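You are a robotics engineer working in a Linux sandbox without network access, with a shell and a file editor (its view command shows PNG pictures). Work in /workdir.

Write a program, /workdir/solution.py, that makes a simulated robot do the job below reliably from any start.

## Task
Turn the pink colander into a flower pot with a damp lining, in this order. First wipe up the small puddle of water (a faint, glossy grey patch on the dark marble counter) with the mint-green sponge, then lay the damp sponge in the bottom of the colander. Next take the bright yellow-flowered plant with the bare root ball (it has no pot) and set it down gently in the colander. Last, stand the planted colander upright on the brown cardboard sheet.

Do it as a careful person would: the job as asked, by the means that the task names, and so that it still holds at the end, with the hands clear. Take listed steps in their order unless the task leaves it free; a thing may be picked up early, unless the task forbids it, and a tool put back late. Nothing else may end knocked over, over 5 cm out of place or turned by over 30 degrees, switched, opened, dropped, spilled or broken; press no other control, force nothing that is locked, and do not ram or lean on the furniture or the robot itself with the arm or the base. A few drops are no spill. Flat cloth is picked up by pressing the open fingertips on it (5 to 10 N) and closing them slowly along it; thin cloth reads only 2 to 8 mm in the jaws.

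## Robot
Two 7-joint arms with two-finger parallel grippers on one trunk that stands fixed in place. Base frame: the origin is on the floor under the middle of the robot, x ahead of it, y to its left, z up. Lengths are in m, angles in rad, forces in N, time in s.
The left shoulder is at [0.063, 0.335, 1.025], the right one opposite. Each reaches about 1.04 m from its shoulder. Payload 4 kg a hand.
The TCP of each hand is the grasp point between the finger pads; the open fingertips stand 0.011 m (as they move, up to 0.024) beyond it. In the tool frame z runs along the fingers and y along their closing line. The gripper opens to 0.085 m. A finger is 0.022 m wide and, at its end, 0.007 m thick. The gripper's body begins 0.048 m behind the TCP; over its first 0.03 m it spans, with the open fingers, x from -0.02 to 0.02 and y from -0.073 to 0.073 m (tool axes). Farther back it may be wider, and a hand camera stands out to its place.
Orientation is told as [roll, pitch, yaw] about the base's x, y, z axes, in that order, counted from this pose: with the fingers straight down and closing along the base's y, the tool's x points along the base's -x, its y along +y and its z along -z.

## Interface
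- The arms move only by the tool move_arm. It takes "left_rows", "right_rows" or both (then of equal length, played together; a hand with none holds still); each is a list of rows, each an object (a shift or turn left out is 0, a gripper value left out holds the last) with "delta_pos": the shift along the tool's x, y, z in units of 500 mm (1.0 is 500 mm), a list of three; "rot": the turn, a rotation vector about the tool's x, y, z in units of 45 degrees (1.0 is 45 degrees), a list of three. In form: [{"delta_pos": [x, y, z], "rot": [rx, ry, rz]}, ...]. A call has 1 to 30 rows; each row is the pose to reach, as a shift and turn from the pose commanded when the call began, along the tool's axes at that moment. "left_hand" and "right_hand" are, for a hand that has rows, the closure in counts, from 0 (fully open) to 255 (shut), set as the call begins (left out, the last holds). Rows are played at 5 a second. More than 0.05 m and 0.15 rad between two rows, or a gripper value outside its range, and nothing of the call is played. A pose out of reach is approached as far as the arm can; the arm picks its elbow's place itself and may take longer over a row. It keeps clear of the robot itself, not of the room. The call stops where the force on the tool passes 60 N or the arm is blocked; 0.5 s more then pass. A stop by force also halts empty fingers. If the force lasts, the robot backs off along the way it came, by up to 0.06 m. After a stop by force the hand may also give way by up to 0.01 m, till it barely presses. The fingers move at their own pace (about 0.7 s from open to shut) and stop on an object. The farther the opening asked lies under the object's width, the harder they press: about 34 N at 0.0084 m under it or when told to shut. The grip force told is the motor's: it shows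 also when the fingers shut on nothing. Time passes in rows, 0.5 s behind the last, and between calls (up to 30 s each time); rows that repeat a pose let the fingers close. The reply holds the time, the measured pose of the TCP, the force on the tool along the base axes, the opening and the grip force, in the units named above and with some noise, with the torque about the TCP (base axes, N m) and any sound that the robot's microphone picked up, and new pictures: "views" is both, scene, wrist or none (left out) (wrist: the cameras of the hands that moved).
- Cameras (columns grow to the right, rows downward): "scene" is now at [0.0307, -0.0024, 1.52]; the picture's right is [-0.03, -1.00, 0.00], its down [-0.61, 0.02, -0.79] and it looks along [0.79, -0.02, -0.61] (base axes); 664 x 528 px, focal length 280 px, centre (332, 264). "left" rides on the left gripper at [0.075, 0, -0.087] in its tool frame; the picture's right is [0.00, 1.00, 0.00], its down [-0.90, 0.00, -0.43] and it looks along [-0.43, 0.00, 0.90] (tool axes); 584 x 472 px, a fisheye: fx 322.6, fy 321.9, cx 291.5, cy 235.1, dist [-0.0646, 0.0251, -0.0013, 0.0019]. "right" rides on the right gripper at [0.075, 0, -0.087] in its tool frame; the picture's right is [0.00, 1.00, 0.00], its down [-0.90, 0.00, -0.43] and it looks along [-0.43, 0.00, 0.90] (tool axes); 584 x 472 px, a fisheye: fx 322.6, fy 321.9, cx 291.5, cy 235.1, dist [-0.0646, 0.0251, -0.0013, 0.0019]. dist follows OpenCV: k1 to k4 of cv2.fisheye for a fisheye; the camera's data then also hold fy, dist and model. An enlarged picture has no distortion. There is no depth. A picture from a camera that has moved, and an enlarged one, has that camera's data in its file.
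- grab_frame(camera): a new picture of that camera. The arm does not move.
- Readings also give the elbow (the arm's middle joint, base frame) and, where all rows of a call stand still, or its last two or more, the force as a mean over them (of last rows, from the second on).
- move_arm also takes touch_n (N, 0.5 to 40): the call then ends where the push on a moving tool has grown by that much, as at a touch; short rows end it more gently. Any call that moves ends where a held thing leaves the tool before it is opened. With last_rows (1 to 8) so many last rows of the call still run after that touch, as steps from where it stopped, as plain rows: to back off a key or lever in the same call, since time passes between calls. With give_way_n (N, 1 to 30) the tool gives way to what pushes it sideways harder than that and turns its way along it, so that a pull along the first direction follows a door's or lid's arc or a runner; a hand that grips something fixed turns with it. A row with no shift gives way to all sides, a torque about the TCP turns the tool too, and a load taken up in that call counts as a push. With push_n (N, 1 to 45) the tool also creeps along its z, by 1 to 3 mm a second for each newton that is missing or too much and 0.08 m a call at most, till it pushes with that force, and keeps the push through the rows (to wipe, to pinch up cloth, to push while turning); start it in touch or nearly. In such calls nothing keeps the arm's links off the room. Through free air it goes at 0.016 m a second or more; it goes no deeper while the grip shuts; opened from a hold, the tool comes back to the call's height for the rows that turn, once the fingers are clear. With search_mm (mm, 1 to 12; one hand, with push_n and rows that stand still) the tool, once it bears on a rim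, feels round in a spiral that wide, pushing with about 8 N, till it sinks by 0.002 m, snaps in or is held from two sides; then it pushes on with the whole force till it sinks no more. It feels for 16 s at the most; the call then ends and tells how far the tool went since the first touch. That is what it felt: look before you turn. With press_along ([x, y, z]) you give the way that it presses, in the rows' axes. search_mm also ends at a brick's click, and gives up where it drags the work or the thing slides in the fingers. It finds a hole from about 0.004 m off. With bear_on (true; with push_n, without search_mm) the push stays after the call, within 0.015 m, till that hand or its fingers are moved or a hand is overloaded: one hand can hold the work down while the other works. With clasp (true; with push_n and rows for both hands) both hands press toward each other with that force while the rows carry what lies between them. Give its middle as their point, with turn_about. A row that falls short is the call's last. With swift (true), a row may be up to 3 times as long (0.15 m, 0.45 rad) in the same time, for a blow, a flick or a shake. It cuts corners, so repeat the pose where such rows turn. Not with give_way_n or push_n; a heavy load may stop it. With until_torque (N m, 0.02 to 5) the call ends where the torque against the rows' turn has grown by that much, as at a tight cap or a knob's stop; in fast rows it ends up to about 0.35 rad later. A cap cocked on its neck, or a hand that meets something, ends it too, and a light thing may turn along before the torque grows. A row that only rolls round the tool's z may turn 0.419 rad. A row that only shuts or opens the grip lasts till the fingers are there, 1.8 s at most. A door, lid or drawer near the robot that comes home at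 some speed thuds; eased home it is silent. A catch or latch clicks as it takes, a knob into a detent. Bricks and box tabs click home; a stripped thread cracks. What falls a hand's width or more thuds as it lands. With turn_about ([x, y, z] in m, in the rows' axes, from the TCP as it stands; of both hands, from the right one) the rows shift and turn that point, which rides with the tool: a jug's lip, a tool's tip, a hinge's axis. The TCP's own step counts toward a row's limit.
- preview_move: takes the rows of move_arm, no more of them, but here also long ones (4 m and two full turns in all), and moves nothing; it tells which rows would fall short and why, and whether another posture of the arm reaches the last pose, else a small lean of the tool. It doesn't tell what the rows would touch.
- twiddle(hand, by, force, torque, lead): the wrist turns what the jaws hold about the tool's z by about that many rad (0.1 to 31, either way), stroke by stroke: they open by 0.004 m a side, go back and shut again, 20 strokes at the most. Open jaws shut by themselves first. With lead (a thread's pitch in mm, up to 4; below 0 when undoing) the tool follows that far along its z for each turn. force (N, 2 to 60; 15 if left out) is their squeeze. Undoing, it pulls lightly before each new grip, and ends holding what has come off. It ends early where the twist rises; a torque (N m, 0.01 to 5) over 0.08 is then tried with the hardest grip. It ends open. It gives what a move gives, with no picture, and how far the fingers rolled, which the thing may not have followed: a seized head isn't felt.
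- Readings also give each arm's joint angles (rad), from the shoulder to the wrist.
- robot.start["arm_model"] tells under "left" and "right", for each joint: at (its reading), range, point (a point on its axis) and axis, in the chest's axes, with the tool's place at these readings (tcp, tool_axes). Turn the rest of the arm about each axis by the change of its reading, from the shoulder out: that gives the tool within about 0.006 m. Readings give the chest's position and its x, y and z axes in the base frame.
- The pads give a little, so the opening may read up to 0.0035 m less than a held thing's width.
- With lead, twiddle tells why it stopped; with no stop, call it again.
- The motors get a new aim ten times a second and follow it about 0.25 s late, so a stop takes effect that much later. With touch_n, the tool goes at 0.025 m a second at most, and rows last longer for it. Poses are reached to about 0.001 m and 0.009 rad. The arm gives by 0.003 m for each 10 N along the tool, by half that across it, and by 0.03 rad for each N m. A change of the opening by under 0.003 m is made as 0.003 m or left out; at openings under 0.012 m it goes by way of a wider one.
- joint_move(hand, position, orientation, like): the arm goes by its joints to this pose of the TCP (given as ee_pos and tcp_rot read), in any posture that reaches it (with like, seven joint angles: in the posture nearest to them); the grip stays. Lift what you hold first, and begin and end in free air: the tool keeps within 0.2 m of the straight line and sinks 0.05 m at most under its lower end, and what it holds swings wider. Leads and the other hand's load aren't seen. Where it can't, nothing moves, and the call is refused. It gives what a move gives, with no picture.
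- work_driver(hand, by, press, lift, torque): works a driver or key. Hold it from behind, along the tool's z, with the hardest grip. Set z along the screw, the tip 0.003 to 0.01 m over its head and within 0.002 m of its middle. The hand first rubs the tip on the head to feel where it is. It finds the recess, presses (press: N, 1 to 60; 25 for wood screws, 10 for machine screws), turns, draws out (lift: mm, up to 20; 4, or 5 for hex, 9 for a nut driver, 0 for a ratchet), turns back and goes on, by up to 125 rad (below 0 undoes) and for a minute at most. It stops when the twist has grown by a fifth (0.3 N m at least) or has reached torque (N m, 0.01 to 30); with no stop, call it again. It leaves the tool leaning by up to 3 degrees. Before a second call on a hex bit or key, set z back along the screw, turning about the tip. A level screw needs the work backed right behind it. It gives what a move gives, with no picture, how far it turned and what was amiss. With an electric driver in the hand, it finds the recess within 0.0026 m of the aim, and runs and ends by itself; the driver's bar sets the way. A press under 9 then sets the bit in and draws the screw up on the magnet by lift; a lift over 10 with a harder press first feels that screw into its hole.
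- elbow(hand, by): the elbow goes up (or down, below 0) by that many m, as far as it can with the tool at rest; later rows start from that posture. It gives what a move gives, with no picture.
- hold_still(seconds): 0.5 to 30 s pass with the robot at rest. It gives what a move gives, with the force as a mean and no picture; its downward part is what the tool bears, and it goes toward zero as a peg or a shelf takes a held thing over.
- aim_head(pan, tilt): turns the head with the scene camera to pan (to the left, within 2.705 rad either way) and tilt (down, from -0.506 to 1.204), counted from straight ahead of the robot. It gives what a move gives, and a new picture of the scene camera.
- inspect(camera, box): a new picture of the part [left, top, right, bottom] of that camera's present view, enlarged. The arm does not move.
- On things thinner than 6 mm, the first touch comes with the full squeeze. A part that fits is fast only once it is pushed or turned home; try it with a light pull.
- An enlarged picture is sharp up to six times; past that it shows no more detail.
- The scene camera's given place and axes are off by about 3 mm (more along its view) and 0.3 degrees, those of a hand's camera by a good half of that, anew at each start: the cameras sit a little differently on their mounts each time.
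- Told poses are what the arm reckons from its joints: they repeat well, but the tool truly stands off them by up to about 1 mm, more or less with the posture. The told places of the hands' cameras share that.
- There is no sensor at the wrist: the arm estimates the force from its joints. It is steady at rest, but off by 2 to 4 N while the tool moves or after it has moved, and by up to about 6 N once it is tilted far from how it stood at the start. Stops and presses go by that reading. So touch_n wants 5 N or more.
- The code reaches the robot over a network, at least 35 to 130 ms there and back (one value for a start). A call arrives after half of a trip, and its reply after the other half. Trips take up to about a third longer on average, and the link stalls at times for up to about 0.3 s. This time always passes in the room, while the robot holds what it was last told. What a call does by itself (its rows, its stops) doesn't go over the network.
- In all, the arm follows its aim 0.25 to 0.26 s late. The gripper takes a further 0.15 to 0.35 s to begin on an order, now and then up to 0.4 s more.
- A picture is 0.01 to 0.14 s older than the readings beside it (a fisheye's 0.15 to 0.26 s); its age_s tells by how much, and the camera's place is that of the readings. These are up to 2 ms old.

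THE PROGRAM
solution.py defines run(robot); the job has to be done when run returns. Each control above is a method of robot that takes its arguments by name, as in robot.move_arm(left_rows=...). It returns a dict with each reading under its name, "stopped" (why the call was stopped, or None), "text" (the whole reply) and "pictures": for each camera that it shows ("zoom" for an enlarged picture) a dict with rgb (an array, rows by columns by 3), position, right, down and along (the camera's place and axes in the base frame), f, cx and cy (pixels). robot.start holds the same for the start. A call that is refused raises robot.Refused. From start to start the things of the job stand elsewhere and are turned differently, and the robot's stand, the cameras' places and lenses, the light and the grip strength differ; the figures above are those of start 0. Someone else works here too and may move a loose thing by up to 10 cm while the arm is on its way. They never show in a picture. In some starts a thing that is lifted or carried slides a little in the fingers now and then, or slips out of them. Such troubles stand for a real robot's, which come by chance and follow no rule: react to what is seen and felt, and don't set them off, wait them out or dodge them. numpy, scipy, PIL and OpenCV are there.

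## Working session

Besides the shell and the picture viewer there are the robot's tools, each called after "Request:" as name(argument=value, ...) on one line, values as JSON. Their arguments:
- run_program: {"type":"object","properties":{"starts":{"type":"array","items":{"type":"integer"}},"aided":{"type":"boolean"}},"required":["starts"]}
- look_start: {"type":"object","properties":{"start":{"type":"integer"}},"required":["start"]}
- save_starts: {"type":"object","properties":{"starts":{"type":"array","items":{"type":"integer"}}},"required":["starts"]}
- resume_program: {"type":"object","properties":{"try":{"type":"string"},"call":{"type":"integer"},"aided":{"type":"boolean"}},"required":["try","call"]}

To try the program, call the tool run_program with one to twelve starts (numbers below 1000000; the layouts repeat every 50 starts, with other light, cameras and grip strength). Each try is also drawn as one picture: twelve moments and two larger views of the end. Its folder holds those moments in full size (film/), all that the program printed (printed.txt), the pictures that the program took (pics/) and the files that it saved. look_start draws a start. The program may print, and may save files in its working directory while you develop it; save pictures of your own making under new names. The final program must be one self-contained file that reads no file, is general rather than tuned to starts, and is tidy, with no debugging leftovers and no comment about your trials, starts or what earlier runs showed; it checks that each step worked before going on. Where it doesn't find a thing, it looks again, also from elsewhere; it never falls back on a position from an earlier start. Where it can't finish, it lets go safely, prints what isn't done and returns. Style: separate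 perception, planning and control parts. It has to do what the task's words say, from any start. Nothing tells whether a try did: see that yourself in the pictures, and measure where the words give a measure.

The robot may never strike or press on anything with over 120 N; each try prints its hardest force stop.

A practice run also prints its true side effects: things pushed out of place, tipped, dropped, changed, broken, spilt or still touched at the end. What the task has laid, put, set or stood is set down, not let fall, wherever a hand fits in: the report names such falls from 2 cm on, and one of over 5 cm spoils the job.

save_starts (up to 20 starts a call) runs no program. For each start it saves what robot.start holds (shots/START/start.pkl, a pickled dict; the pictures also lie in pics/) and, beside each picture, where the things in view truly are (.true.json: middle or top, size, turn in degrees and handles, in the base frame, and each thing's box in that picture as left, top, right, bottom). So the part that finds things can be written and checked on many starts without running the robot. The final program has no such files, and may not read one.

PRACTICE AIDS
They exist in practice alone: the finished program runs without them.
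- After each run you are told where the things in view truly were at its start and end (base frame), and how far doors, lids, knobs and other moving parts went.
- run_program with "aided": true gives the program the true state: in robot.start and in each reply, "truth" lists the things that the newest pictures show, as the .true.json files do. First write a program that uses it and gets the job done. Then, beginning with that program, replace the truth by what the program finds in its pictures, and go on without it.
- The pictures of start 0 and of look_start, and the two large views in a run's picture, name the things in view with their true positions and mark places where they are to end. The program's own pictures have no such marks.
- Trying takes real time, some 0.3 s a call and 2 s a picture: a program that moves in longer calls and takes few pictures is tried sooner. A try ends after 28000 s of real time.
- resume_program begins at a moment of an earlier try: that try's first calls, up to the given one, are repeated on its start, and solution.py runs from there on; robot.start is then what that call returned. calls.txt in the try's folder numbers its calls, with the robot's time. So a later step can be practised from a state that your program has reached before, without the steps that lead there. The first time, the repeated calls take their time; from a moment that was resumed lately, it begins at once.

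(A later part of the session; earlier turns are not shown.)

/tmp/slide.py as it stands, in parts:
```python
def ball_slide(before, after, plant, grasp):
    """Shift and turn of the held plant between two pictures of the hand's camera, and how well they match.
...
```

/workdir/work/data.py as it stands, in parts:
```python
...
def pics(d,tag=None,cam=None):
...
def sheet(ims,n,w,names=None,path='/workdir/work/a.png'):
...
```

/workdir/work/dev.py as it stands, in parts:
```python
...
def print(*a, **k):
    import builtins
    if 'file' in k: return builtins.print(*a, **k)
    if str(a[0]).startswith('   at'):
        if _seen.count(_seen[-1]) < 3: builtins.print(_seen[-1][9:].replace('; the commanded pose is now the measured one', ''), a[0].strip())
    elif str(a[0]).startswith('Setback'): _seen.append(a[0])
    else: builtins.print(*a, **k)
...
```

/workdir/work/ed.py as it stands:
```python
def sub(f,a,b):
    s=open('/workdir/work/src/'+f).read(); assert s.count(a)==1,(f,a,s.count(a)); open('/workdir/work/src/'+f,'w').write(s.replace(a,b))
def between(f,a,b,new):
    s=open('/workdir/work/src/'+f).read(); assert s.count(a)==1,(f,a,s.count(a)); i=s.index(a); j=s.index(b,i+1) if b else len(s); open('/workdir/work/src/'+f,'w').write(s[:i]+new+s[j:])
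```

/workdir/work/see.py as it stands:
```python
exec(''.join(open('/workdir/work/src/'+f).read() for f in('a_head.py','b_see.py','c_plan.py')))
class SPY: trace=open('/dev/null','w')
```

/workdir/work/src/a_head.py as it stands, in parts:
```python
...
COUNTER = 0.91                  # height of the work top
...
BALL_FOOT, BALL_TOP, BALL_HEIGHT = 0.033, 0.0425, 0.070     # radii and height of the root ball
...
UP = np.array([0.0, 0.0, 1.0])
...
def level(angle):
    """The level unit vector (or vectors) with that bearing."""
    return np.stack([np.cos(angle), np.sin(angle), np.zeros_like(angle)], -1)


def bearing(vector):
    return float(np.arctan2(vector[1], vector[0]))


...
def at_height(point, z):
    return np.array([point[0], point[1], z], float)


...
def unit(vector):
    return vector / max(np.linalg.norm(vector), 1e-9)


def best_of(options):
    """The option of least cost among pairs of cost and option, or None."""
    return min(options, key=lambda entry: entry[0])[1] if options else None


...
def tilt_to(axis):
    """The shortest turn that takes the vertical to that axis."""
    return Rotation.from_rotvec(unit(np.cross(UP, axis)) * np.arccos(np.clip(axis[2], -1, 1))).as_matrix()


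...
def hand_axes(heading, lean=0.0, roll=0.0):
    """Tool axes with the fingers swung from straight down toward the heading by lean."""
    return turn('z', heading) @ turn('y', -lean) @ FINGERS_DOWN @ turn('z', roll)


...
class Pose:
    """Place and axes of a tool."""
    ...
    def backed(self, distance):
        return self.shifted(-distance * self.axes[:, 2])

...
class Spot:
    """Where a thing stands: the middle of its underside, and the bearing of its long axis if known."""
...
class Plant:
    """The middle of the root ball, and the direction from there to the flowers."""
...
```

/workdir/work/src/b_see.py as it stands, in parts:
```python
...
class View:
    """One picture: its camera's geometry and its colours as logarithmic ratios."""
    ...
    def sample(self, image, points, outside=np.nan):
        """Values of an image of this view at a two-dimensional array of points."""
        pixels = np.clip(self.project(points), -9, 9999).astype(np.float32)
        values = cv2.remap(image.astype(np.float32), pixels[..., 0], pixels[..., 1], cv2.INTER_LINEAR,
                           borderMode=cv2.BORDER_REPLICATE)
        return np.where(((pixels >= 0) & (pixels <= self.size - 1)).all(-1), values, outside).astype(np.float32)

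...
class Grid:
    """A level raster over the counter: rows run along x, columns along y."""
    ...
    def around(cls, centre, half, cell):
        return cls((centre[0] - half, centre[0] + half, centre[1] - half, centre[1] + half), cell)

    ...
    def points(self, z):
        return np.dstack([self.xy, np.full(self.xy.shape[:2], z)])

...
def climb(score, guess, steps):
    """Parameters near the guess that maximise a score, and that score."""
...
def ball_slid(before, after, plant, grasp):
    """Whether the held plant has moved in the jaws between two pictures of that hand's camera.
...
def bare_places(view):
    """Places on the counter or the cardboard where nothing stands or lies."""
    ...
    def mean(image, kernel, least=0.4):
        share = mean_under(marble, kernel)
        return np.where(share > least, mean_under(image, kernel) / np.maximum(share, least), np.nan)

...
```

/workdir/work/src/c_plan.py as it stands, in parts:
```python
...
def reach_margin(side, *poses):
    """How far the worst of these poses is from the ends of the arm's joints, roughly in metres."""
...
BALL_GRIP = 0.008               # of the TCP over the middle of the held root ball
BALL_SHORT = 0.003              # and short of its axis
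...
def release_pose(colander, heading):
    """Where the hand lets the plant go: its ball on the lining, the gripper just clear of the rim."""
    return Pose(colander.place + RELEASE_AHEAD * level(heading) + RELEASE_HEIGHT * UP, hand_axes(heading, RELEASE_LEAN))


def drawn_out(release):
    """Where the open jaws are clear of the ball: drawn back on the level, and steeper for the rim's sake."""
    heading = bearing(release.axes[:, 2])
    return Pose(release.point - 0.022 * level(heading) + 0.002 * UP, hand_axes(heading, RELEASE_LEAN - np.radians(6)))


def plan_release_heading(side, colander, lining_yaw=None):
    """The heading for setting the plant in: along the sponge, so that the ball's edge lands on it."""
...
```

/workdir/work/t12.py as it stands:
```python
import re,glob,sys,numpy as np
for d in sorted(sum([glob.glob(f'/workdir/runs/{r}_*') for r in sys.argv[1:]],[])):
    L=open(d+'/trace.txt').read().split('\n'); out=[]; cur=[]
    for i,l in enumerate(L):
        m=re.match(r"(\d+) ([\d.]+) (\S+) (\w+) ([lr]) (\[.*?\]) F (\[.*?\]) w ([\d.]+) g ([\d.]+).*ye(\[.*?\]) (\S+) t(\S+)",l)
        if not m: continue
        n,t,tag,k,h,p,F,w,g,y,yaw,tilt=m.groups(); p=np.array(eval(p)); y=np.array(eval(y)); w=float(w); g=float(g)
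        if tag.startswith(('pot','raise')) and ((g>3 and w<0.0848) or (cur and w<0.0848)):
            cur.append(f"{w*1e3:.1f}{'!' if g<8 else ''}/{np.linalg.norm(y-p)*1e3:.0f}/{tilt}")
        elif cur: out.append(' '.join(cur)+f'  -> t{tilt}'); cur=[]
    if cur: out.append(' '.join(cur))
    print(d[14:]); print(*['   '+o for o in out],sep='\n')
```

Request:
run_program(starts=[3,11,12,14,17,25,26], aided=true)

```text
start 3: the program ran to its end; ended at 181 s after 95 calls; force stops 0; side effects: none; picture: runs/049_start3/film.png
truly, at the start (base frame, m): mint sponge middle [0.5, -0.32, 0.922]; colander middle [0.469, -0.054, 0.976], turned -88.0 degrees; yellow kalanchoe middle [0.429, 0.388, 1.023], turned -101.0 degrees; spray card top [0.825, 0.074, 0.913], turned 9.0 degrees
truly, at the end (base frame, m): mint sponge middle [0.5, -0.32, 0.922]; colander middle [0.469, -0.054, 0.976], turned -88.0 degrees; yellow kalanchoe middle [0.426, 0.399, 1.023], turned -95.0 degrees; spray card top [0.825, 0.074, 0.913], turned 9.0 degrees; nursery pot middle [0.514, 0.635, 0.958], turned 90.0 degrees; cream kalanchoe middle [0.501, 0.748, 1.032], turned 90.0 degrees; nursery pot middle [0.636, 0.635, 0.958], turned 90.0 degrees; nursery pot middle [0.514, 0.746, 0.958], turned 90.0 degrees; red holiday cactus middle [0.687, 0.637, 1.028], turned 90.0 degrees

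start 11: the program ran to its end; ended at 123 s after 70 calls; force stops 0; side effects: none; picture: runs/049_start11/film.png
truly, at the start (base frame, m): mint sponge middle [0.45, -0.32, 0.922]; colander middle [0.419, 0.065, 0.976], turned 91.0 degrees; yellow kalanchoe middle [0.414, 0.423, 1.023], turned 68.0 degrees; spray card top [0.808, 0.089, 0.913], turned 1.0 degrees
truly, at the end (base frame, m): mint sponge middle [0.45, -0.32, 0.922]; colander middle [0.419, 0.065, 0.976], turned 91.0 degrees; yellow kalanchoe middle [0.658, 0.323, 0.957], turned -139.0 degrees; spray card top [0.808, 0.089, 0.913], turned 1.0 degrees; nursery pot middle [0.462, 0.641, 0.958], turned 89.0 degrees; red holiday cactus middle [0.637, 0.641, 1.028], turned 88.0 degrees; nursery pot middle [0.585, 0.64, 0.958], turned 88.0 degrees; cream kalanchoe middle [0.451, 0.752, 1.032], turned 89.0 degrees; nursery pot middle [0.464, 0.75, 0.958], turned 89.0 degrees; flower box middle [0.525, 0.751, 0.979], turned 89.0 degrees; pink holiday cactus middle [0.634, 0.747, 1.043], turned 90.0 degrees; orange mini rose middle [0.453, 0.871, 1.043], turned 90.0 degrees; nursery pot middle [0.586, 0.749, 0.958], turned 90.0 degrees; nursery pot middle [0.464, 0.86, 0.958], turned 90.0 degrees
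stopped in row 11 (right hand): the held thing left the tool; the commanded pose is now the measured one

start 12: the program ran to its end; ended at 170 s after 88 calls; force stops 0; side effects: none; picture: runs/049_start12/film.png
truly, at the start (base frame, m): mint sponge middle [0.45, -0.37, 0.922]; colander middle [0.428, 0.026, 0.976], turned 77.0 degrees; yellow kalanchoe middle [0.507, 0.42, 1.023], turned -108.0 degrees; spray card top [0.805, 0.102, 0.913], turned 91.0 degrees
truly, at the end (base frame, m): mint sponge middle [0.45, -0.37, 0.922]; colander middle [0.428, 0.026, 0.976], turned 77.0 degrees; yellow kalanchoe middle [0.748, 0.418, 0.965], turned -35.0 degrees; spray card top [0.805, 0.102, 0.913], turned 91.0 degrees; red holiday cactus middle [0.638, 0.588, 1.028], turned 91.0 degrees; nursery pot middle [0.464, 0.585, 0.958], turned 90.0 degrees; nursery pot middle [0.586, 0.586, 0.958], turned 91.0 degrees; cream kalanchoe middle [0.451, 0.698, 1.032], turned 90.0 degrees; pink holiday cactus middle [0.634, 0.695, 1.043], turned 90.0 degrees; flower box middle [0.525, 0.697, 0.979], turned 90.0 degrees; nursery pot middle [0.464, 0.696, 0.958], turned 90.0 degrees; nursery pot middle [0.586, 0.697, 0.958], turned 90.0 degrees; kitchen scale middle [0.84, 0.48, 0.919], turned 90.0 degrees; plant mister middle [0.81, 0.66, 1.022], turned -110.0 degrees; orange mini rose middle [0.452, 0.819, 1.043], turned 90.0 degrees; plant mister trigger middle [0.82, 0.689, 1.09], turned to -0.0 degrees (shut 0.0, open 20.0)
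truly, parts that move: plant mister trigger turns from 0 (shut) to 20 (open) degrees: -0 at the start, -0 to -0 on the way, -0 at the end
stopped in row 11 (right hand): the held thing left the tool; the commanded pose is now the measured one

start 14: the program ran to its end; ended at 90 s after 46 calls; force stops 0; side effects: none; picture: runs/049_start14/film.png
truly, at the start (base frame, m): mint sponge middle [0.5, -0.32, 0.922]; colander middle [0.487, -0.079, 0.976], turned 85.0 degrees; yellow kalanchoe middle [0.409, 0.478, 1.023], turned -165.0 degrees; spray card top [0.835, 0.145, 0.913], turned -77.0 degrees
truly, at the end (base frame, m): mint sponge middle [0.5, -0.32, 0.922]; colander middle [0.487, -0.079, 0.976], turned 85.0 degrees; yellow kalanchoe middle [0.654, 0.413, 0.972], turned 81.0 degrees; spray card top [0.835, 0.145, 0.913], turned -77.0 degrees; nursery pot middle [0.513, 0.637, 0.958], turned 90.0 degrees; red holiday cactus middle [0.687, 0.638, 1.028], turned 90.0 degrees; nursery pot middle [0.635, 0.636, 0.958], turned 90.0 degrees; cream kalanchoe middle [0.501, 0.75, 1.032], turned 90.0 degrees; nursery pot middle [0.514, 0.748, 0.958], turned 90.0 degrees; flower box middle [0.575, 0.748, 0.979], turned 90.0 degrees; pink holiday cactus middle [0.684, 0.745, 1.043], turned 90.0 degrees
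stopped in row 6 (right hand): the held thing left the tool; the commanded pose is now the measured one

start 17: the program ran to its end; ended at 184 s after 95 calls; force stops 0; side effects: none; picture: runs/049_start17/film.png
truly, at the start (base frame, m): mint sponge middle [0.5, -0.37, 0.922]; colander middle [0.508, -0.095, 0.976], turned 166.0 degrees; yellow kalanchoe middle [0.615, 0.206, 1.023], turned 153.0 degrees; spray card top [0.888, -0.088, 0.913], turned -93.0 degrees
truly, at the end (base frame, m): mint sponge middle [0.5, -0.37, 0.922]; colander middle [0.508, -0.095, 0.976], turned 166.0 degrees; yellow kalanchoe middle [0.634, 0.216, 1.023], turned 154.0 degrees; spray card top [0.888, -0.088, 0.913], turned -93.0 degrees; nursery pot middle [0.514, 0.585, 0.958], turned 90.0 degrees; cream kalanchoe middle [0.501, 0.698, 1.032], turned 90.0 degrees; red holiday cactus middle [0.687, 0.587, 1.028], turned 90.0 degrees; nursery pot middle [0.636, 0.585, 0.958], turned 90.0 degrees; orange mini rose middle [0.503, 0.818, 1.043], turned 90.0 degrees; nursery pot middle [0.514, 0.696, 0.958], turned 90.0 degrees

start 25: the program ran to its end; ended at 48 s after 23 calls; force stops 0; side effects: none; picture: runs/049_start25/film.png
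truly, at the start (base frame, m): mint sponge middle [0.45, -0.37, 0.922]; colander middle [0.402, -0.074, 0.976], turned 94.0 degrees; yellow kalanchoe middle [0.501, 0.379, 1.023], turned 42.0 degrees; spray card top [0.811, 0.11, 0.913], turned 77.0 degrees
truly, at the end (base frame, m): mint sponge middle [0.45, -0.37, 0.922]; colander middle [0.402, -0.074, 0.976], turned 94.0 degrees; yellow kalanchoe middle [0.711, 0.348, 0.985], turned 131.0 degrees; spray card top [0.811, 0.11, 0.913], turned 77.0 degrees; red holiday cactus middle [0.638, 0.588, 1.028], turned 90.0 degrees; cream kalanchoe middle [0.451, 0.698, 1.032], turned 90.0 degrees; nursery pot middle [0.587, 0.586, 0.958], turned 90.0 degrees; nursery pot middle [0.464, 0.585, 0.958], turned 90.0 degrees; scrap cardboard sheet middle [0.811, 0.11, 0.912], turned 77.0 degrees; orange mini rose middle [0.453, 0.819, 1.043], turned 90.0 degrees; nursery pot middle [0.464, 0.696, 0.958], turned 90.0 degrees; nursery pot middle [0.464, 0.807, 0.958], turned 90.0 degrees; kitchen scale middle [0.841, 0.481, 0.919], turned 90.0 degrees; flower box middle [0.525, 0.697, 0.979], turned 90.0 degrees
stopped in row 7 (right hand): the held thing left the tool; the commanded pose is now the measured one

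start 26: the program ran to its end; ended at 157 s after 87 calls; force stops 0; side effects: none; picture: runs/049_start26/film.png
truly, at the start (base frame, m): mint sponge middle [0.45, -0.42, 0.922]; colander middle [0.455, -0.087, 0.976], turned 26.0 degrees; yellow kalanchoe middle [0.43, 0.361, 1.023], turned 41.0 degrees; spray card top [0.823, -0.08, 0.913], turned 90.0 degrees
truly, at the end (base frame, m): mint sponge middle [0.45, -0.42, 0.922]; colander middle [0.455, -0.087, 0.976], turned 26.0 degrees; yellow kalanchoe middle [0.507, 0.405, 1.026], turned -4.0 degrees; spray card top [0.823, -0.08, 0.913], turned 90.0 degrees; nursery pot middle [0.464, 0.535, 0.958], turned 90.0 degrees; red holiday cactus middle [0.637, 0.537, 1.028], turned 90.0 degrees; nursery pot middle [0.586, 0.535, 0.958], turned 90.0 degrees; cream kalanchoe middle [0.451, 0.648, 1.032], turned 90.0 degrees; nursery pot middle [0.464, 0.646, 0.958], turned 90.0 degrees; flower box middle [0.525, 0.646, 0.979], turned 90.0 degrees; pink holiday cactus middle [0.634, 0.645, 1.043], turned 90.0 degrees; nursery pot middle [0.586, 0.646, 0.958], turned 90.0 degrees; orange mini rose middle [0.453, 0.768, 1.043], turned 90.0 degrees; nursery pot middle [0.464, 0.757, 0.958], turned 90.0 degrees; kitchen scale middle [0.84, 0.43, 0.919], turned 90.0 degrees
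stopped in row 10 (right hand): the held thing left the tool; the commanded pose is now the measured one
```

```bash
cd /workdir/work; python t12.py 049
```

```text
049_start11
   80.3/72/0 80.3/72/0 80.3/71/0 80.3/71/0 80.3/71/0 80.3/71/0  -> t9
   80.3/71/0 80.3/71/0 80.3/70/1 80.0/73/1 80.0/72/2 80.0/73/1  -> t5
   80.3/71/0 80.3/71/0 80.3/71/0 80.3/71/0 80.3/71/1 77.4!/307/86
049_start12
   81.3/72/0 81.3/72/0 81.3/71/0 81.3/72/0 81.3/71/0 81.3/72/0 81.3/71/10 81.3/71/9  -> t1
   81.6/71/1 81.6/71/0 81.6/71/1 81.6/71/1 81.6/71/1 81.6/71/1 81.6/70/10 81.6/71/10  -> t1
   81.3/72/0 81.3/72/0 81.3/71/0 81.3/71/0 81.3/71/0 81.3/71/0 81.3/71/10 81.3/71/10  -> t0
   81.9/71/0 81.9/71/0 81.9/70/0 83.3/66/4 83.3/66/5 79.2!/280/71
049_start14
   80.3/71/0 80.3/72/0 80.3/71/0 80.3/71/0 80.3/71/0 79.2/75/1 79.2/75/11 79.2/74/11  -> t2
   80.3/71/0 80.3/71/0 80.3/70/1 80.3/70/1 80.3/71/0 77.1!/284/80
049_start17
   80.8/71/0 80.8/71/0 80.8/71/1  -> t5
   81.2/71/0 81.2/71/0 81.2/70/0 81.2/71/0 81.2/70/0 81.2/71/0 81.2/71/10 81.2/71/9  -> t0
   81.2/71/0 81.2/71/0 81.2/70/0 81.2/71/0  -> t2
   80.8/71/0 80.8/71/0 80.8/71/1 80.8/71/1 79.9/73/1 79.9/74/1 79.9/73/10 79.9/74/11  -> t2
049_start25
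   81.5/71/0 81.5/71/0 81.5/71/1 81.5/71/0 79.1!/236/66
049_start26
   81.6/72/0 81.6/72/0 81.6/72/0 81.6/71/0 81.6/71/0 81.6/71/1 81.6/72/10 81.6/71/9  -> t1
   81.3/72/0 81.3/73/0 81.3/72/0 81.3/72/1 81.3/72/1 81.3/72/0 81.3/72/10 81.3/72/10  -> t2
   81.6/72/0 81.6/72/0 81.6/72/1 81.6/71/0 81.6/72/0 81.6/72/0 81.6/71/10 81.6/72/9  -> t1
   81.6/71/0 81.6/71/0 81.6/71/0 81.6/71/1 81.6/71/1 78.9!/145/16
049_start3
   81.1/72/0 81.1/72/0 81.1/72/0 81.1/72/0 81.1/73/0 81.1/72/0  -> t8
   80.9/71/0 80.9/71/0 80.9/71/0 79.7/75/5 83.5/63/13 83.5/63/13 83.5/63/3 83.5/62/2  -> t0
   80.9/73/0 80.9/73/0 80.9/73/1 80.9/72/0 80.9/72/0 80.9/72/0 80.9/72/10 80.4/72/9  -> t0
   81.1/71/0 81.1/71/0 81.1/70/0  -> t13
   83.3/62/13 83.3/62/4 83.3/62/2  -> t0
```

```bash
cd /workdir/work; cat > /tmp/e.py <<'EOF'
from ed import *
between('b_see.py','def ball_slid(','def bare_places(','''def ball_slide(before, after, plant, grasp):
    """How the held plant has moved in the jaws between two pictures of that hand's camera, or None if unclear.

    Plant and grasp are as they were in the first picture. The pale specks on the soil are matched.
    The answer is the ball's shift along the tool's x and z, and its pitch away from the hand.
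    """
    grid = Grid.around((0, 0), BALL_TOP, 0.0015)
    face = plant.ball + grid.points(BALL_HEIGHT / 2) @ tilt_to(plant.axis).T
    soil = cv2.erode((cv2.GaussianBlur(before.red, (0, 0), 3) > 0).astype(np.uint8), np.ones((11, 11)))
    face = face[(np.linalg.norm(grid.xy, axis=-1) < BALL_TOP - 0.005) & (before.sample(soil, face, 0) > 0.5)]
    if len(face) < 50:
        return None
    old, new = (cv2.GaussianBlur(np.minimum(cv2.morphologyEx(view.light, cv2.MORPH_TOPHAT, np.ones((15, 15))), 1), (0, 0), 2.5)
                for view in (before, after))
    pattern = before.sample(old, face[None], 0)[0]
    pattern = unit(pattern - pattern.mean())

    def match(shifts, pitch):
        turned = grasp.point + Rotation.from_rotvec(-pitch * grasp.axes[:, 1]).apply(face - grasp.point)
        seen = before.sample(new, turned + (shifts @ grasp.axes[:, ::2].T)[:, None], 0)
        seen -= seen.mean(1, keepdims=True)
        return seen @ pattern / (np.linalg.norm(seen, axis=1) + 1e-6)

    shifts = Grid((-0.021, 0.0151, -0.0105, 0.0121), 0.0015).xy.reshape(-1, 2)
    guesses = []
    for pitch in np.radians(np.arange(-15, 41, 2.5)):
        scores = match(shifts, pitch)
        guesses.append((-scores.max(), np.append(shifts[scores.argmax()], pitch)))
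    slide, score = climb(lambda v: match(v[None, :2], v[2])[0], best_of(guesses), [0.001, 0.001, 0.02])
    print('slide', (slide * [1e3, 1e3, 57.3]).round(1), round(score, 2), len(face), file=SPY.trace) #DEV
    return slide if score > 0.6 else None


''')
EOF
PYTHONPATH=. python /tmp/e.py; cat > t13.py <<'EOF'
import sys,io,time
from data import *
from see import *
import see
def tool(p):
    v=View(p); R=np.array([[0,1,0],[-.9,0,-.43],[-.43,0,.9]]); R/=np.linalg.norm(R,axis=1,keepdims=True)
    A=v.axes.T@R; return v,Pose(v.origin-A@[0.075,0,-0.087],A)
for d in sorted(sum([glob.glob(f'/workdir/runs/{r}') for r in sys.argv[1:]],[])):
    first=None; last=None; o=[]
    for p in pics(d):
        if p['cam']!='right' or not p['tag'].startswith('pot'): continue
        v,T=tool(p); t=p['truth']['yellow kalanchoe']; dist=np.linalg.norm(t['centre']-T.point)
        if T.point[2]<0.96 and dist<0.078: first=(v,T); h=bearing(T.axes[:,2]); pl=Plant(T.point-BALL_GRIP*UP+BALL_SHORT*level(h),UP); last=None; continue
        if first is None or T.point[2]<0.99 or dist>0.1: continue
        lean=np.degrees(np.arccos(-T.axes[2,2]))-70
        key=(round(dist*500),round((t['tilt']-lean)/3))
        if key==last: continue
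        last=key
        SPY.trace=io.StringIO(); ball_slide(first[0],v,pl,first[1])
        o.append(f"[d{dist*1e3:.0f} t{t['tilt']} b{lean:.0f}] "+' '.join(SPY.trace.getvalue()[6:].split()))
    print(d[14:],*[x for x in o if not ('0.9' in x[-10:] and ('d70' in x or 'd71' in x or 'd72' in x) and abs(float(x.replace('[ ','[').replace(' ]',']').split(']')[1].split()[-1]))<2)],sep='\n   ')
EOF
time python t13.py 040_start3 '046_start17' '046_start2[56]' '047_start1[27]' '047_start2[56]' '048_*'
```

```text
040_start3
   [d71 t1 b0] [ 3.8 -0.3 0.6] 0.82 963
   [d65 t22 b0] [-1.9 -0.3 21.1] 0.86 794
   [d75 t1 b0] [ 5.7 -2.5 1.6] 0.93 878
046_start17
   [d69 t1 b0] [ 0.1 0. -0.1] 0.96 767
   [d66 t24 b0] [-1.8 -0.4 21.1] 0.92 893
   [d69 t0 b-0] [ 0.1 -0.1 0. ] 0.98 746
   [d69 t12 b-12] [ 0.2 0. -0.2] 0.95 746
   [d99 t5 b-18] [-32. -10.3 30.3] 0.45 746
046_start25
   [d73 t1 b-0] [ 2.9 -5.7 10.3] 0.66 987
   [d72 t25 b0] [ 3.1 3.8 23.1] 0.79 941
   [d65 t22 b-0] [-4.6 2.6 21.4] 0.85 273
   [d72 t0 b-1] [ 0.1 -0.1 0.2] 1.0 235
046_start26
   [d61 t29 b0] [-6.1 -0.8 30.3] 0.75 993
   [d69 t1 b0] [-0. 0. -0.1] 0.98 863
   [d63 t33 b-0] [-2.5 -2.5 30.6] 0.75 915
   [d71 t13 b-13] [ 3. 1.4 -1.1] 0.79 1051
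   [d68 t0 b0] [ 0.2 0.3 -0.8] 0.99 975
047_start12
   [d65 t11 b15] [-1.4 -2.7 23.7] 0.87 693
   [d65 t10 b15] [-1.2 -2.8 23.6] 0.88 693
   [d68 t10 b15] [ 2.1 -2.6 23.2] 0.87 693
   [d72 t9 b15] [ 6.1 -1.9 22.9] 0.85 693
   [d69 t15 b15] [-0. -0. 0.2] 0.96 673
047_start17
   [d69 t16 b15] [ 0. -0.1 0.1] 0.97 889
   [d67 t0 b0] [13.9 14.1 13.2] 0.22 889
   [d67 t0 b0] [-18.5 7.9 -62.7] 0.33 889
   [d66 t12 b15] [-3.4 -0.9 2.2] 0.94 883
047_start25
   [d68 t14 b15] [ 0.1 -0.1 0.6] 0.98 922
   [d68 t24 b15] [-8.2 6.2 -7.1] 0.31 922
   [d74 t16 b15] [ 4.4 1.7 -1.7] 0.88 1047
047_start26
   [d66 t10 b15] [-4.5 -1. 5.9] 0.97 813
   [d67 t10 b15] [-4.6 0.2 7.8] 0.77 813
   [d72 t9 b15] [-0.2 3.2 1.9] 0.65 813
   [d76 t14 b15] [ 6.1 -3.1 1.8] 0.98 914
   [d77 t13 b15] [ 6.1 -3.2 1.8] 0.97 914
   [d74 t14 b15] [ 4.3 -1.9 0.4] 0.96 906
   [d76 t13 b15] [ 7. -1.6 0.5] 0.94 918
   [d94 t3 b15] [-11.5 -26.2 24.9] 0.27 918
   [d99 t3 b15] [ 0.5 -8.6 -16. ] 0.21 918
   [d69 t16 b0] [ 1.9 0.8 13.9] 0.84 918
   [d80 t25 b15] [-15.6 12.1 -20.2] 0.25 918
048_start11
   [d71 t16 b15] [-2.4 -1.9 4.8] 0.92 1148
   [d70 t16 b15] [-2.6 -2.2 5. ] 0.9 1148
   [d70 t13 b15] [0.2 0.3 2.2] 0.98 1183
   [d71 t13 b15] [0. 0.1 2.7] 0.98 1118
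   [d70 t13 b15] [0. 0.1 2.8] 0.98 1118
048_start12
   [d54 t2 b15] [-14.4 -2.8 15.6] 0.96 805
   [d56 t2 b14] [-14.3 4. 15. ] 0.95 805
   [d56 t2 b15] [-13.6 -0.7 14.5] 0.96 699
   [d62 t12 b15] [-5. -3.7 25.5] 0.85 687
048_start14
   [d69 t15 b15] [ 0.1 0.1 -0.2] 0.99 695
   [d69 t15 b15] [-0. -0. 0.1] 0.99 732
   [d55 t1 b15] [-16.2 -1.6 13.5] 0.96 732
048_start17
   [d69 t15 b15] [-0.1 0. 0.1] 0.96 931
   [d69 t15 b15] [ 0. 0.2 -0.2] 0.95 931
   [d69 t15 b15] [-0. -0.1 0.1] 0.97 914
   [d69 t15 b15] [ 0.1 -0.1 -0. ] 0.95 914
   [d69 t15 b15] [ 0. -0.1 0.1] 0.95 914
   [d62 t15 b15] [-8.7 -8.3 8.6] 0.56 1015
   [d69 t15 b15] [ 0. -0.1 0.1] 0.97 921
   [d65 t14 b15] [-6.2 -1.9 1.3] 0.92 921
048_start25
048_start26
   [d69 t17 b15] [-3.9 -2. 6.5] 0.79 942
   [d69 t21 b15] [-4.5 3.2 -5. ] 0.59 942
   [d68 t5 b15] [ 0.4 -1.4 17.5] 0.94 879
   [d68 t4 b15] [ 0.3 -1.3 17.2] 0.94 879
   [d57 t6 b15] [-11.7 1.3 20. ] 0.91 879
   [d69 t18 b15] [ 0.1 3.3 -7.8] 0.44 968
   [d64 t23 b15] [15.2 -8. 27.5] 0.12 968
048_start3
   [d69 t15 b15] [ 0.1 -0. -0.1] 0.96 977
   [d71 t16 b15] [ 4. -3.4 3. ] 0.69 977
   [d69 t14 b15] [ 0. 0.1 -0.1] 0.95 840
   [d69 t15 b15] [ 0. 0. -0.1] 0.96 840
   [d69 t15 b15] [ 0.1 -0. -0.1] 0.95 840
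   [d69 t15 b15] [ 0. 0. -0.1] 0.97 840
   [d63 t2 b15] [-5.8 0.4 15.8] 0.84 1004
   [d69 t15 b15] [-0. 0. 0.] 0.96 731
   [d69 t15 b15] [0. 0. 0.] 0.97 731
real	1m23.120s
user	1m19.203s
sys	0m6.480s
```

```bash
cd /workdir/work; cat > t14.py <<'EOF'
from see import *
CH=COUNTER+0.225
for x,y in [(0.40,-0.074),(0.41,0.08),(0.44,-0.06),(0.455,-0.09),(0.43,-0.15),(0.48,0.02),(0.51,-0.1),(0.557,-0.184),(0.55,0.0),(0.36,-0.1)]:
    c=Spot(np.array([x,y,COUNTER])); o=[]
    for hd in range(30,111,10):
        h=np.radians(hd); p=release_pose(c,h)
        m0=reach_margin('right',p,drawn_out(p).backed(0.13))
        m=[reach_margin('right',Pose(at_height(p.point,CH),hand_axes(h,np.radians(l)))) for l in (70,88)]
        o.append(f"{hd}:{m0*1e3:.0f}/{m[0]*1e3:.0f}/{m[1]*1e3:.0f}")
    print(x,y,round(np.degrees(plan_release_heading('right',c))),*o)
EOF
python t14.py
```

```text
0.4 -0.074 70 30:-34/-10/-92 40:-37/-12/-97 50:-26/-2/-80 60:-4/21/-48 70:21/39/-6 80:24/38/40 90:25/38/3 100:25/37/9 110:25/37/15
0.41 0.08 55 30:78/89/28 40:58/70/5 50:50/64/-3 60:59/72/6 70:81/91/32 80:81/121/68 90:40/48/93 100:43/51/76 110:44/53/25
0.44 -0.06 67 30:-4/14/-63 40:-5/13/-64 50:8/26/-46 60:31/50/-13 70:26/41/29 80:30/42/74 90:31/42/9 100:32/43/17 110:32/44/23
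0.455 -0.09 64 30:-9/9/-69 40:-4/15/-62 50:13/32/-37 60:40/60/1 70:27/41/45 80:30/41/68 90:31/42/12 100:31/43/19 110:30/38/18
0.43 -0.15 61 30:-47/-20/-106 40:-35/-8/-87 50:-12/16/-53 60:20/39/-11 70:22/37/-5 80:23/36/2 90:23/36/8 100:23/35/13 110:20/25/6
0.48 0.02 55 30:63/77/12 40:54/70/3 50:63/77/13 60:86/96/37 70:82/125/73 80:41/49/94 90:44/52/78 100:46/54/26 110:46/56/35
0.51 -0.1 55 30:27/40/-32 40:37/50/-18 50:58/73/12 60:74/104/51 70:35/45/83 80:37/47/13 90:38/48/21 100:39/50/29 110:18/29/11
0.557 -0.184 49 30:49/61/-6 40:70/84/24 50:75/116/64 60:37/46/84 70:40/48/16 80:41/50/24 90:41/51/31 100:15/27/10 110:-15/3/-11
0.55 0.0 55 30:83/107/45 40:85/108/47 50:104/122/64 60:123/147/95 70:47/52/109 80:51/56/92 90:53/60/73 100:55/63/39 110:29/45/30
0.36 -0.1 79 30:-66/-33/-122 40:-70/-36/-128 50:-60/-26/-112 60:-38/-5/-79 70:-8/24/-37 80:18/35/-9 90:18/33/-3 100:18/32/2 110:18/31/7
```

```bash
cd /workdir/work; grep -h ' pot move_arm' ../runs/049_start*/trace.txt | awk '{for(i=1;i<=NF;i++) if($i=="g" && $(i-1)<0.083) print int($(i+1)/3)*3}' | sort -n | uniq -c | tr '\n' ';'; cat > t15.py <<'EOF'
import sys
from data import *
from see import *
ims=[];names=[]
seen=set()
for run in ['046_start26','046_start20','046_start25']:
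    P=[p for p in pics('/workdir/runs/'+run) if p['tag'].endswith('inspect_plant')]
    for a,b in zip(P[::2],P[1::2]):
        t=b['truth']['yellow kalanchoe']
        k=(run,tuple(np.round(t['centre'],1)))
        if t['tilt']>30 and k not in seen:
            seen.add(k); ims+=[np.clip(a['rgb']*1.3,0,255),np.clip(b['rgb']*1.3,0,255)]; names+=[run,str(t['centre'])+str(t['tilt'])]
sheet(ims,4,400,names)
EOF
python t15.py
```

```text
      5 0;      1 15;     27 18;     85 21;      2 30;     19 33;
```

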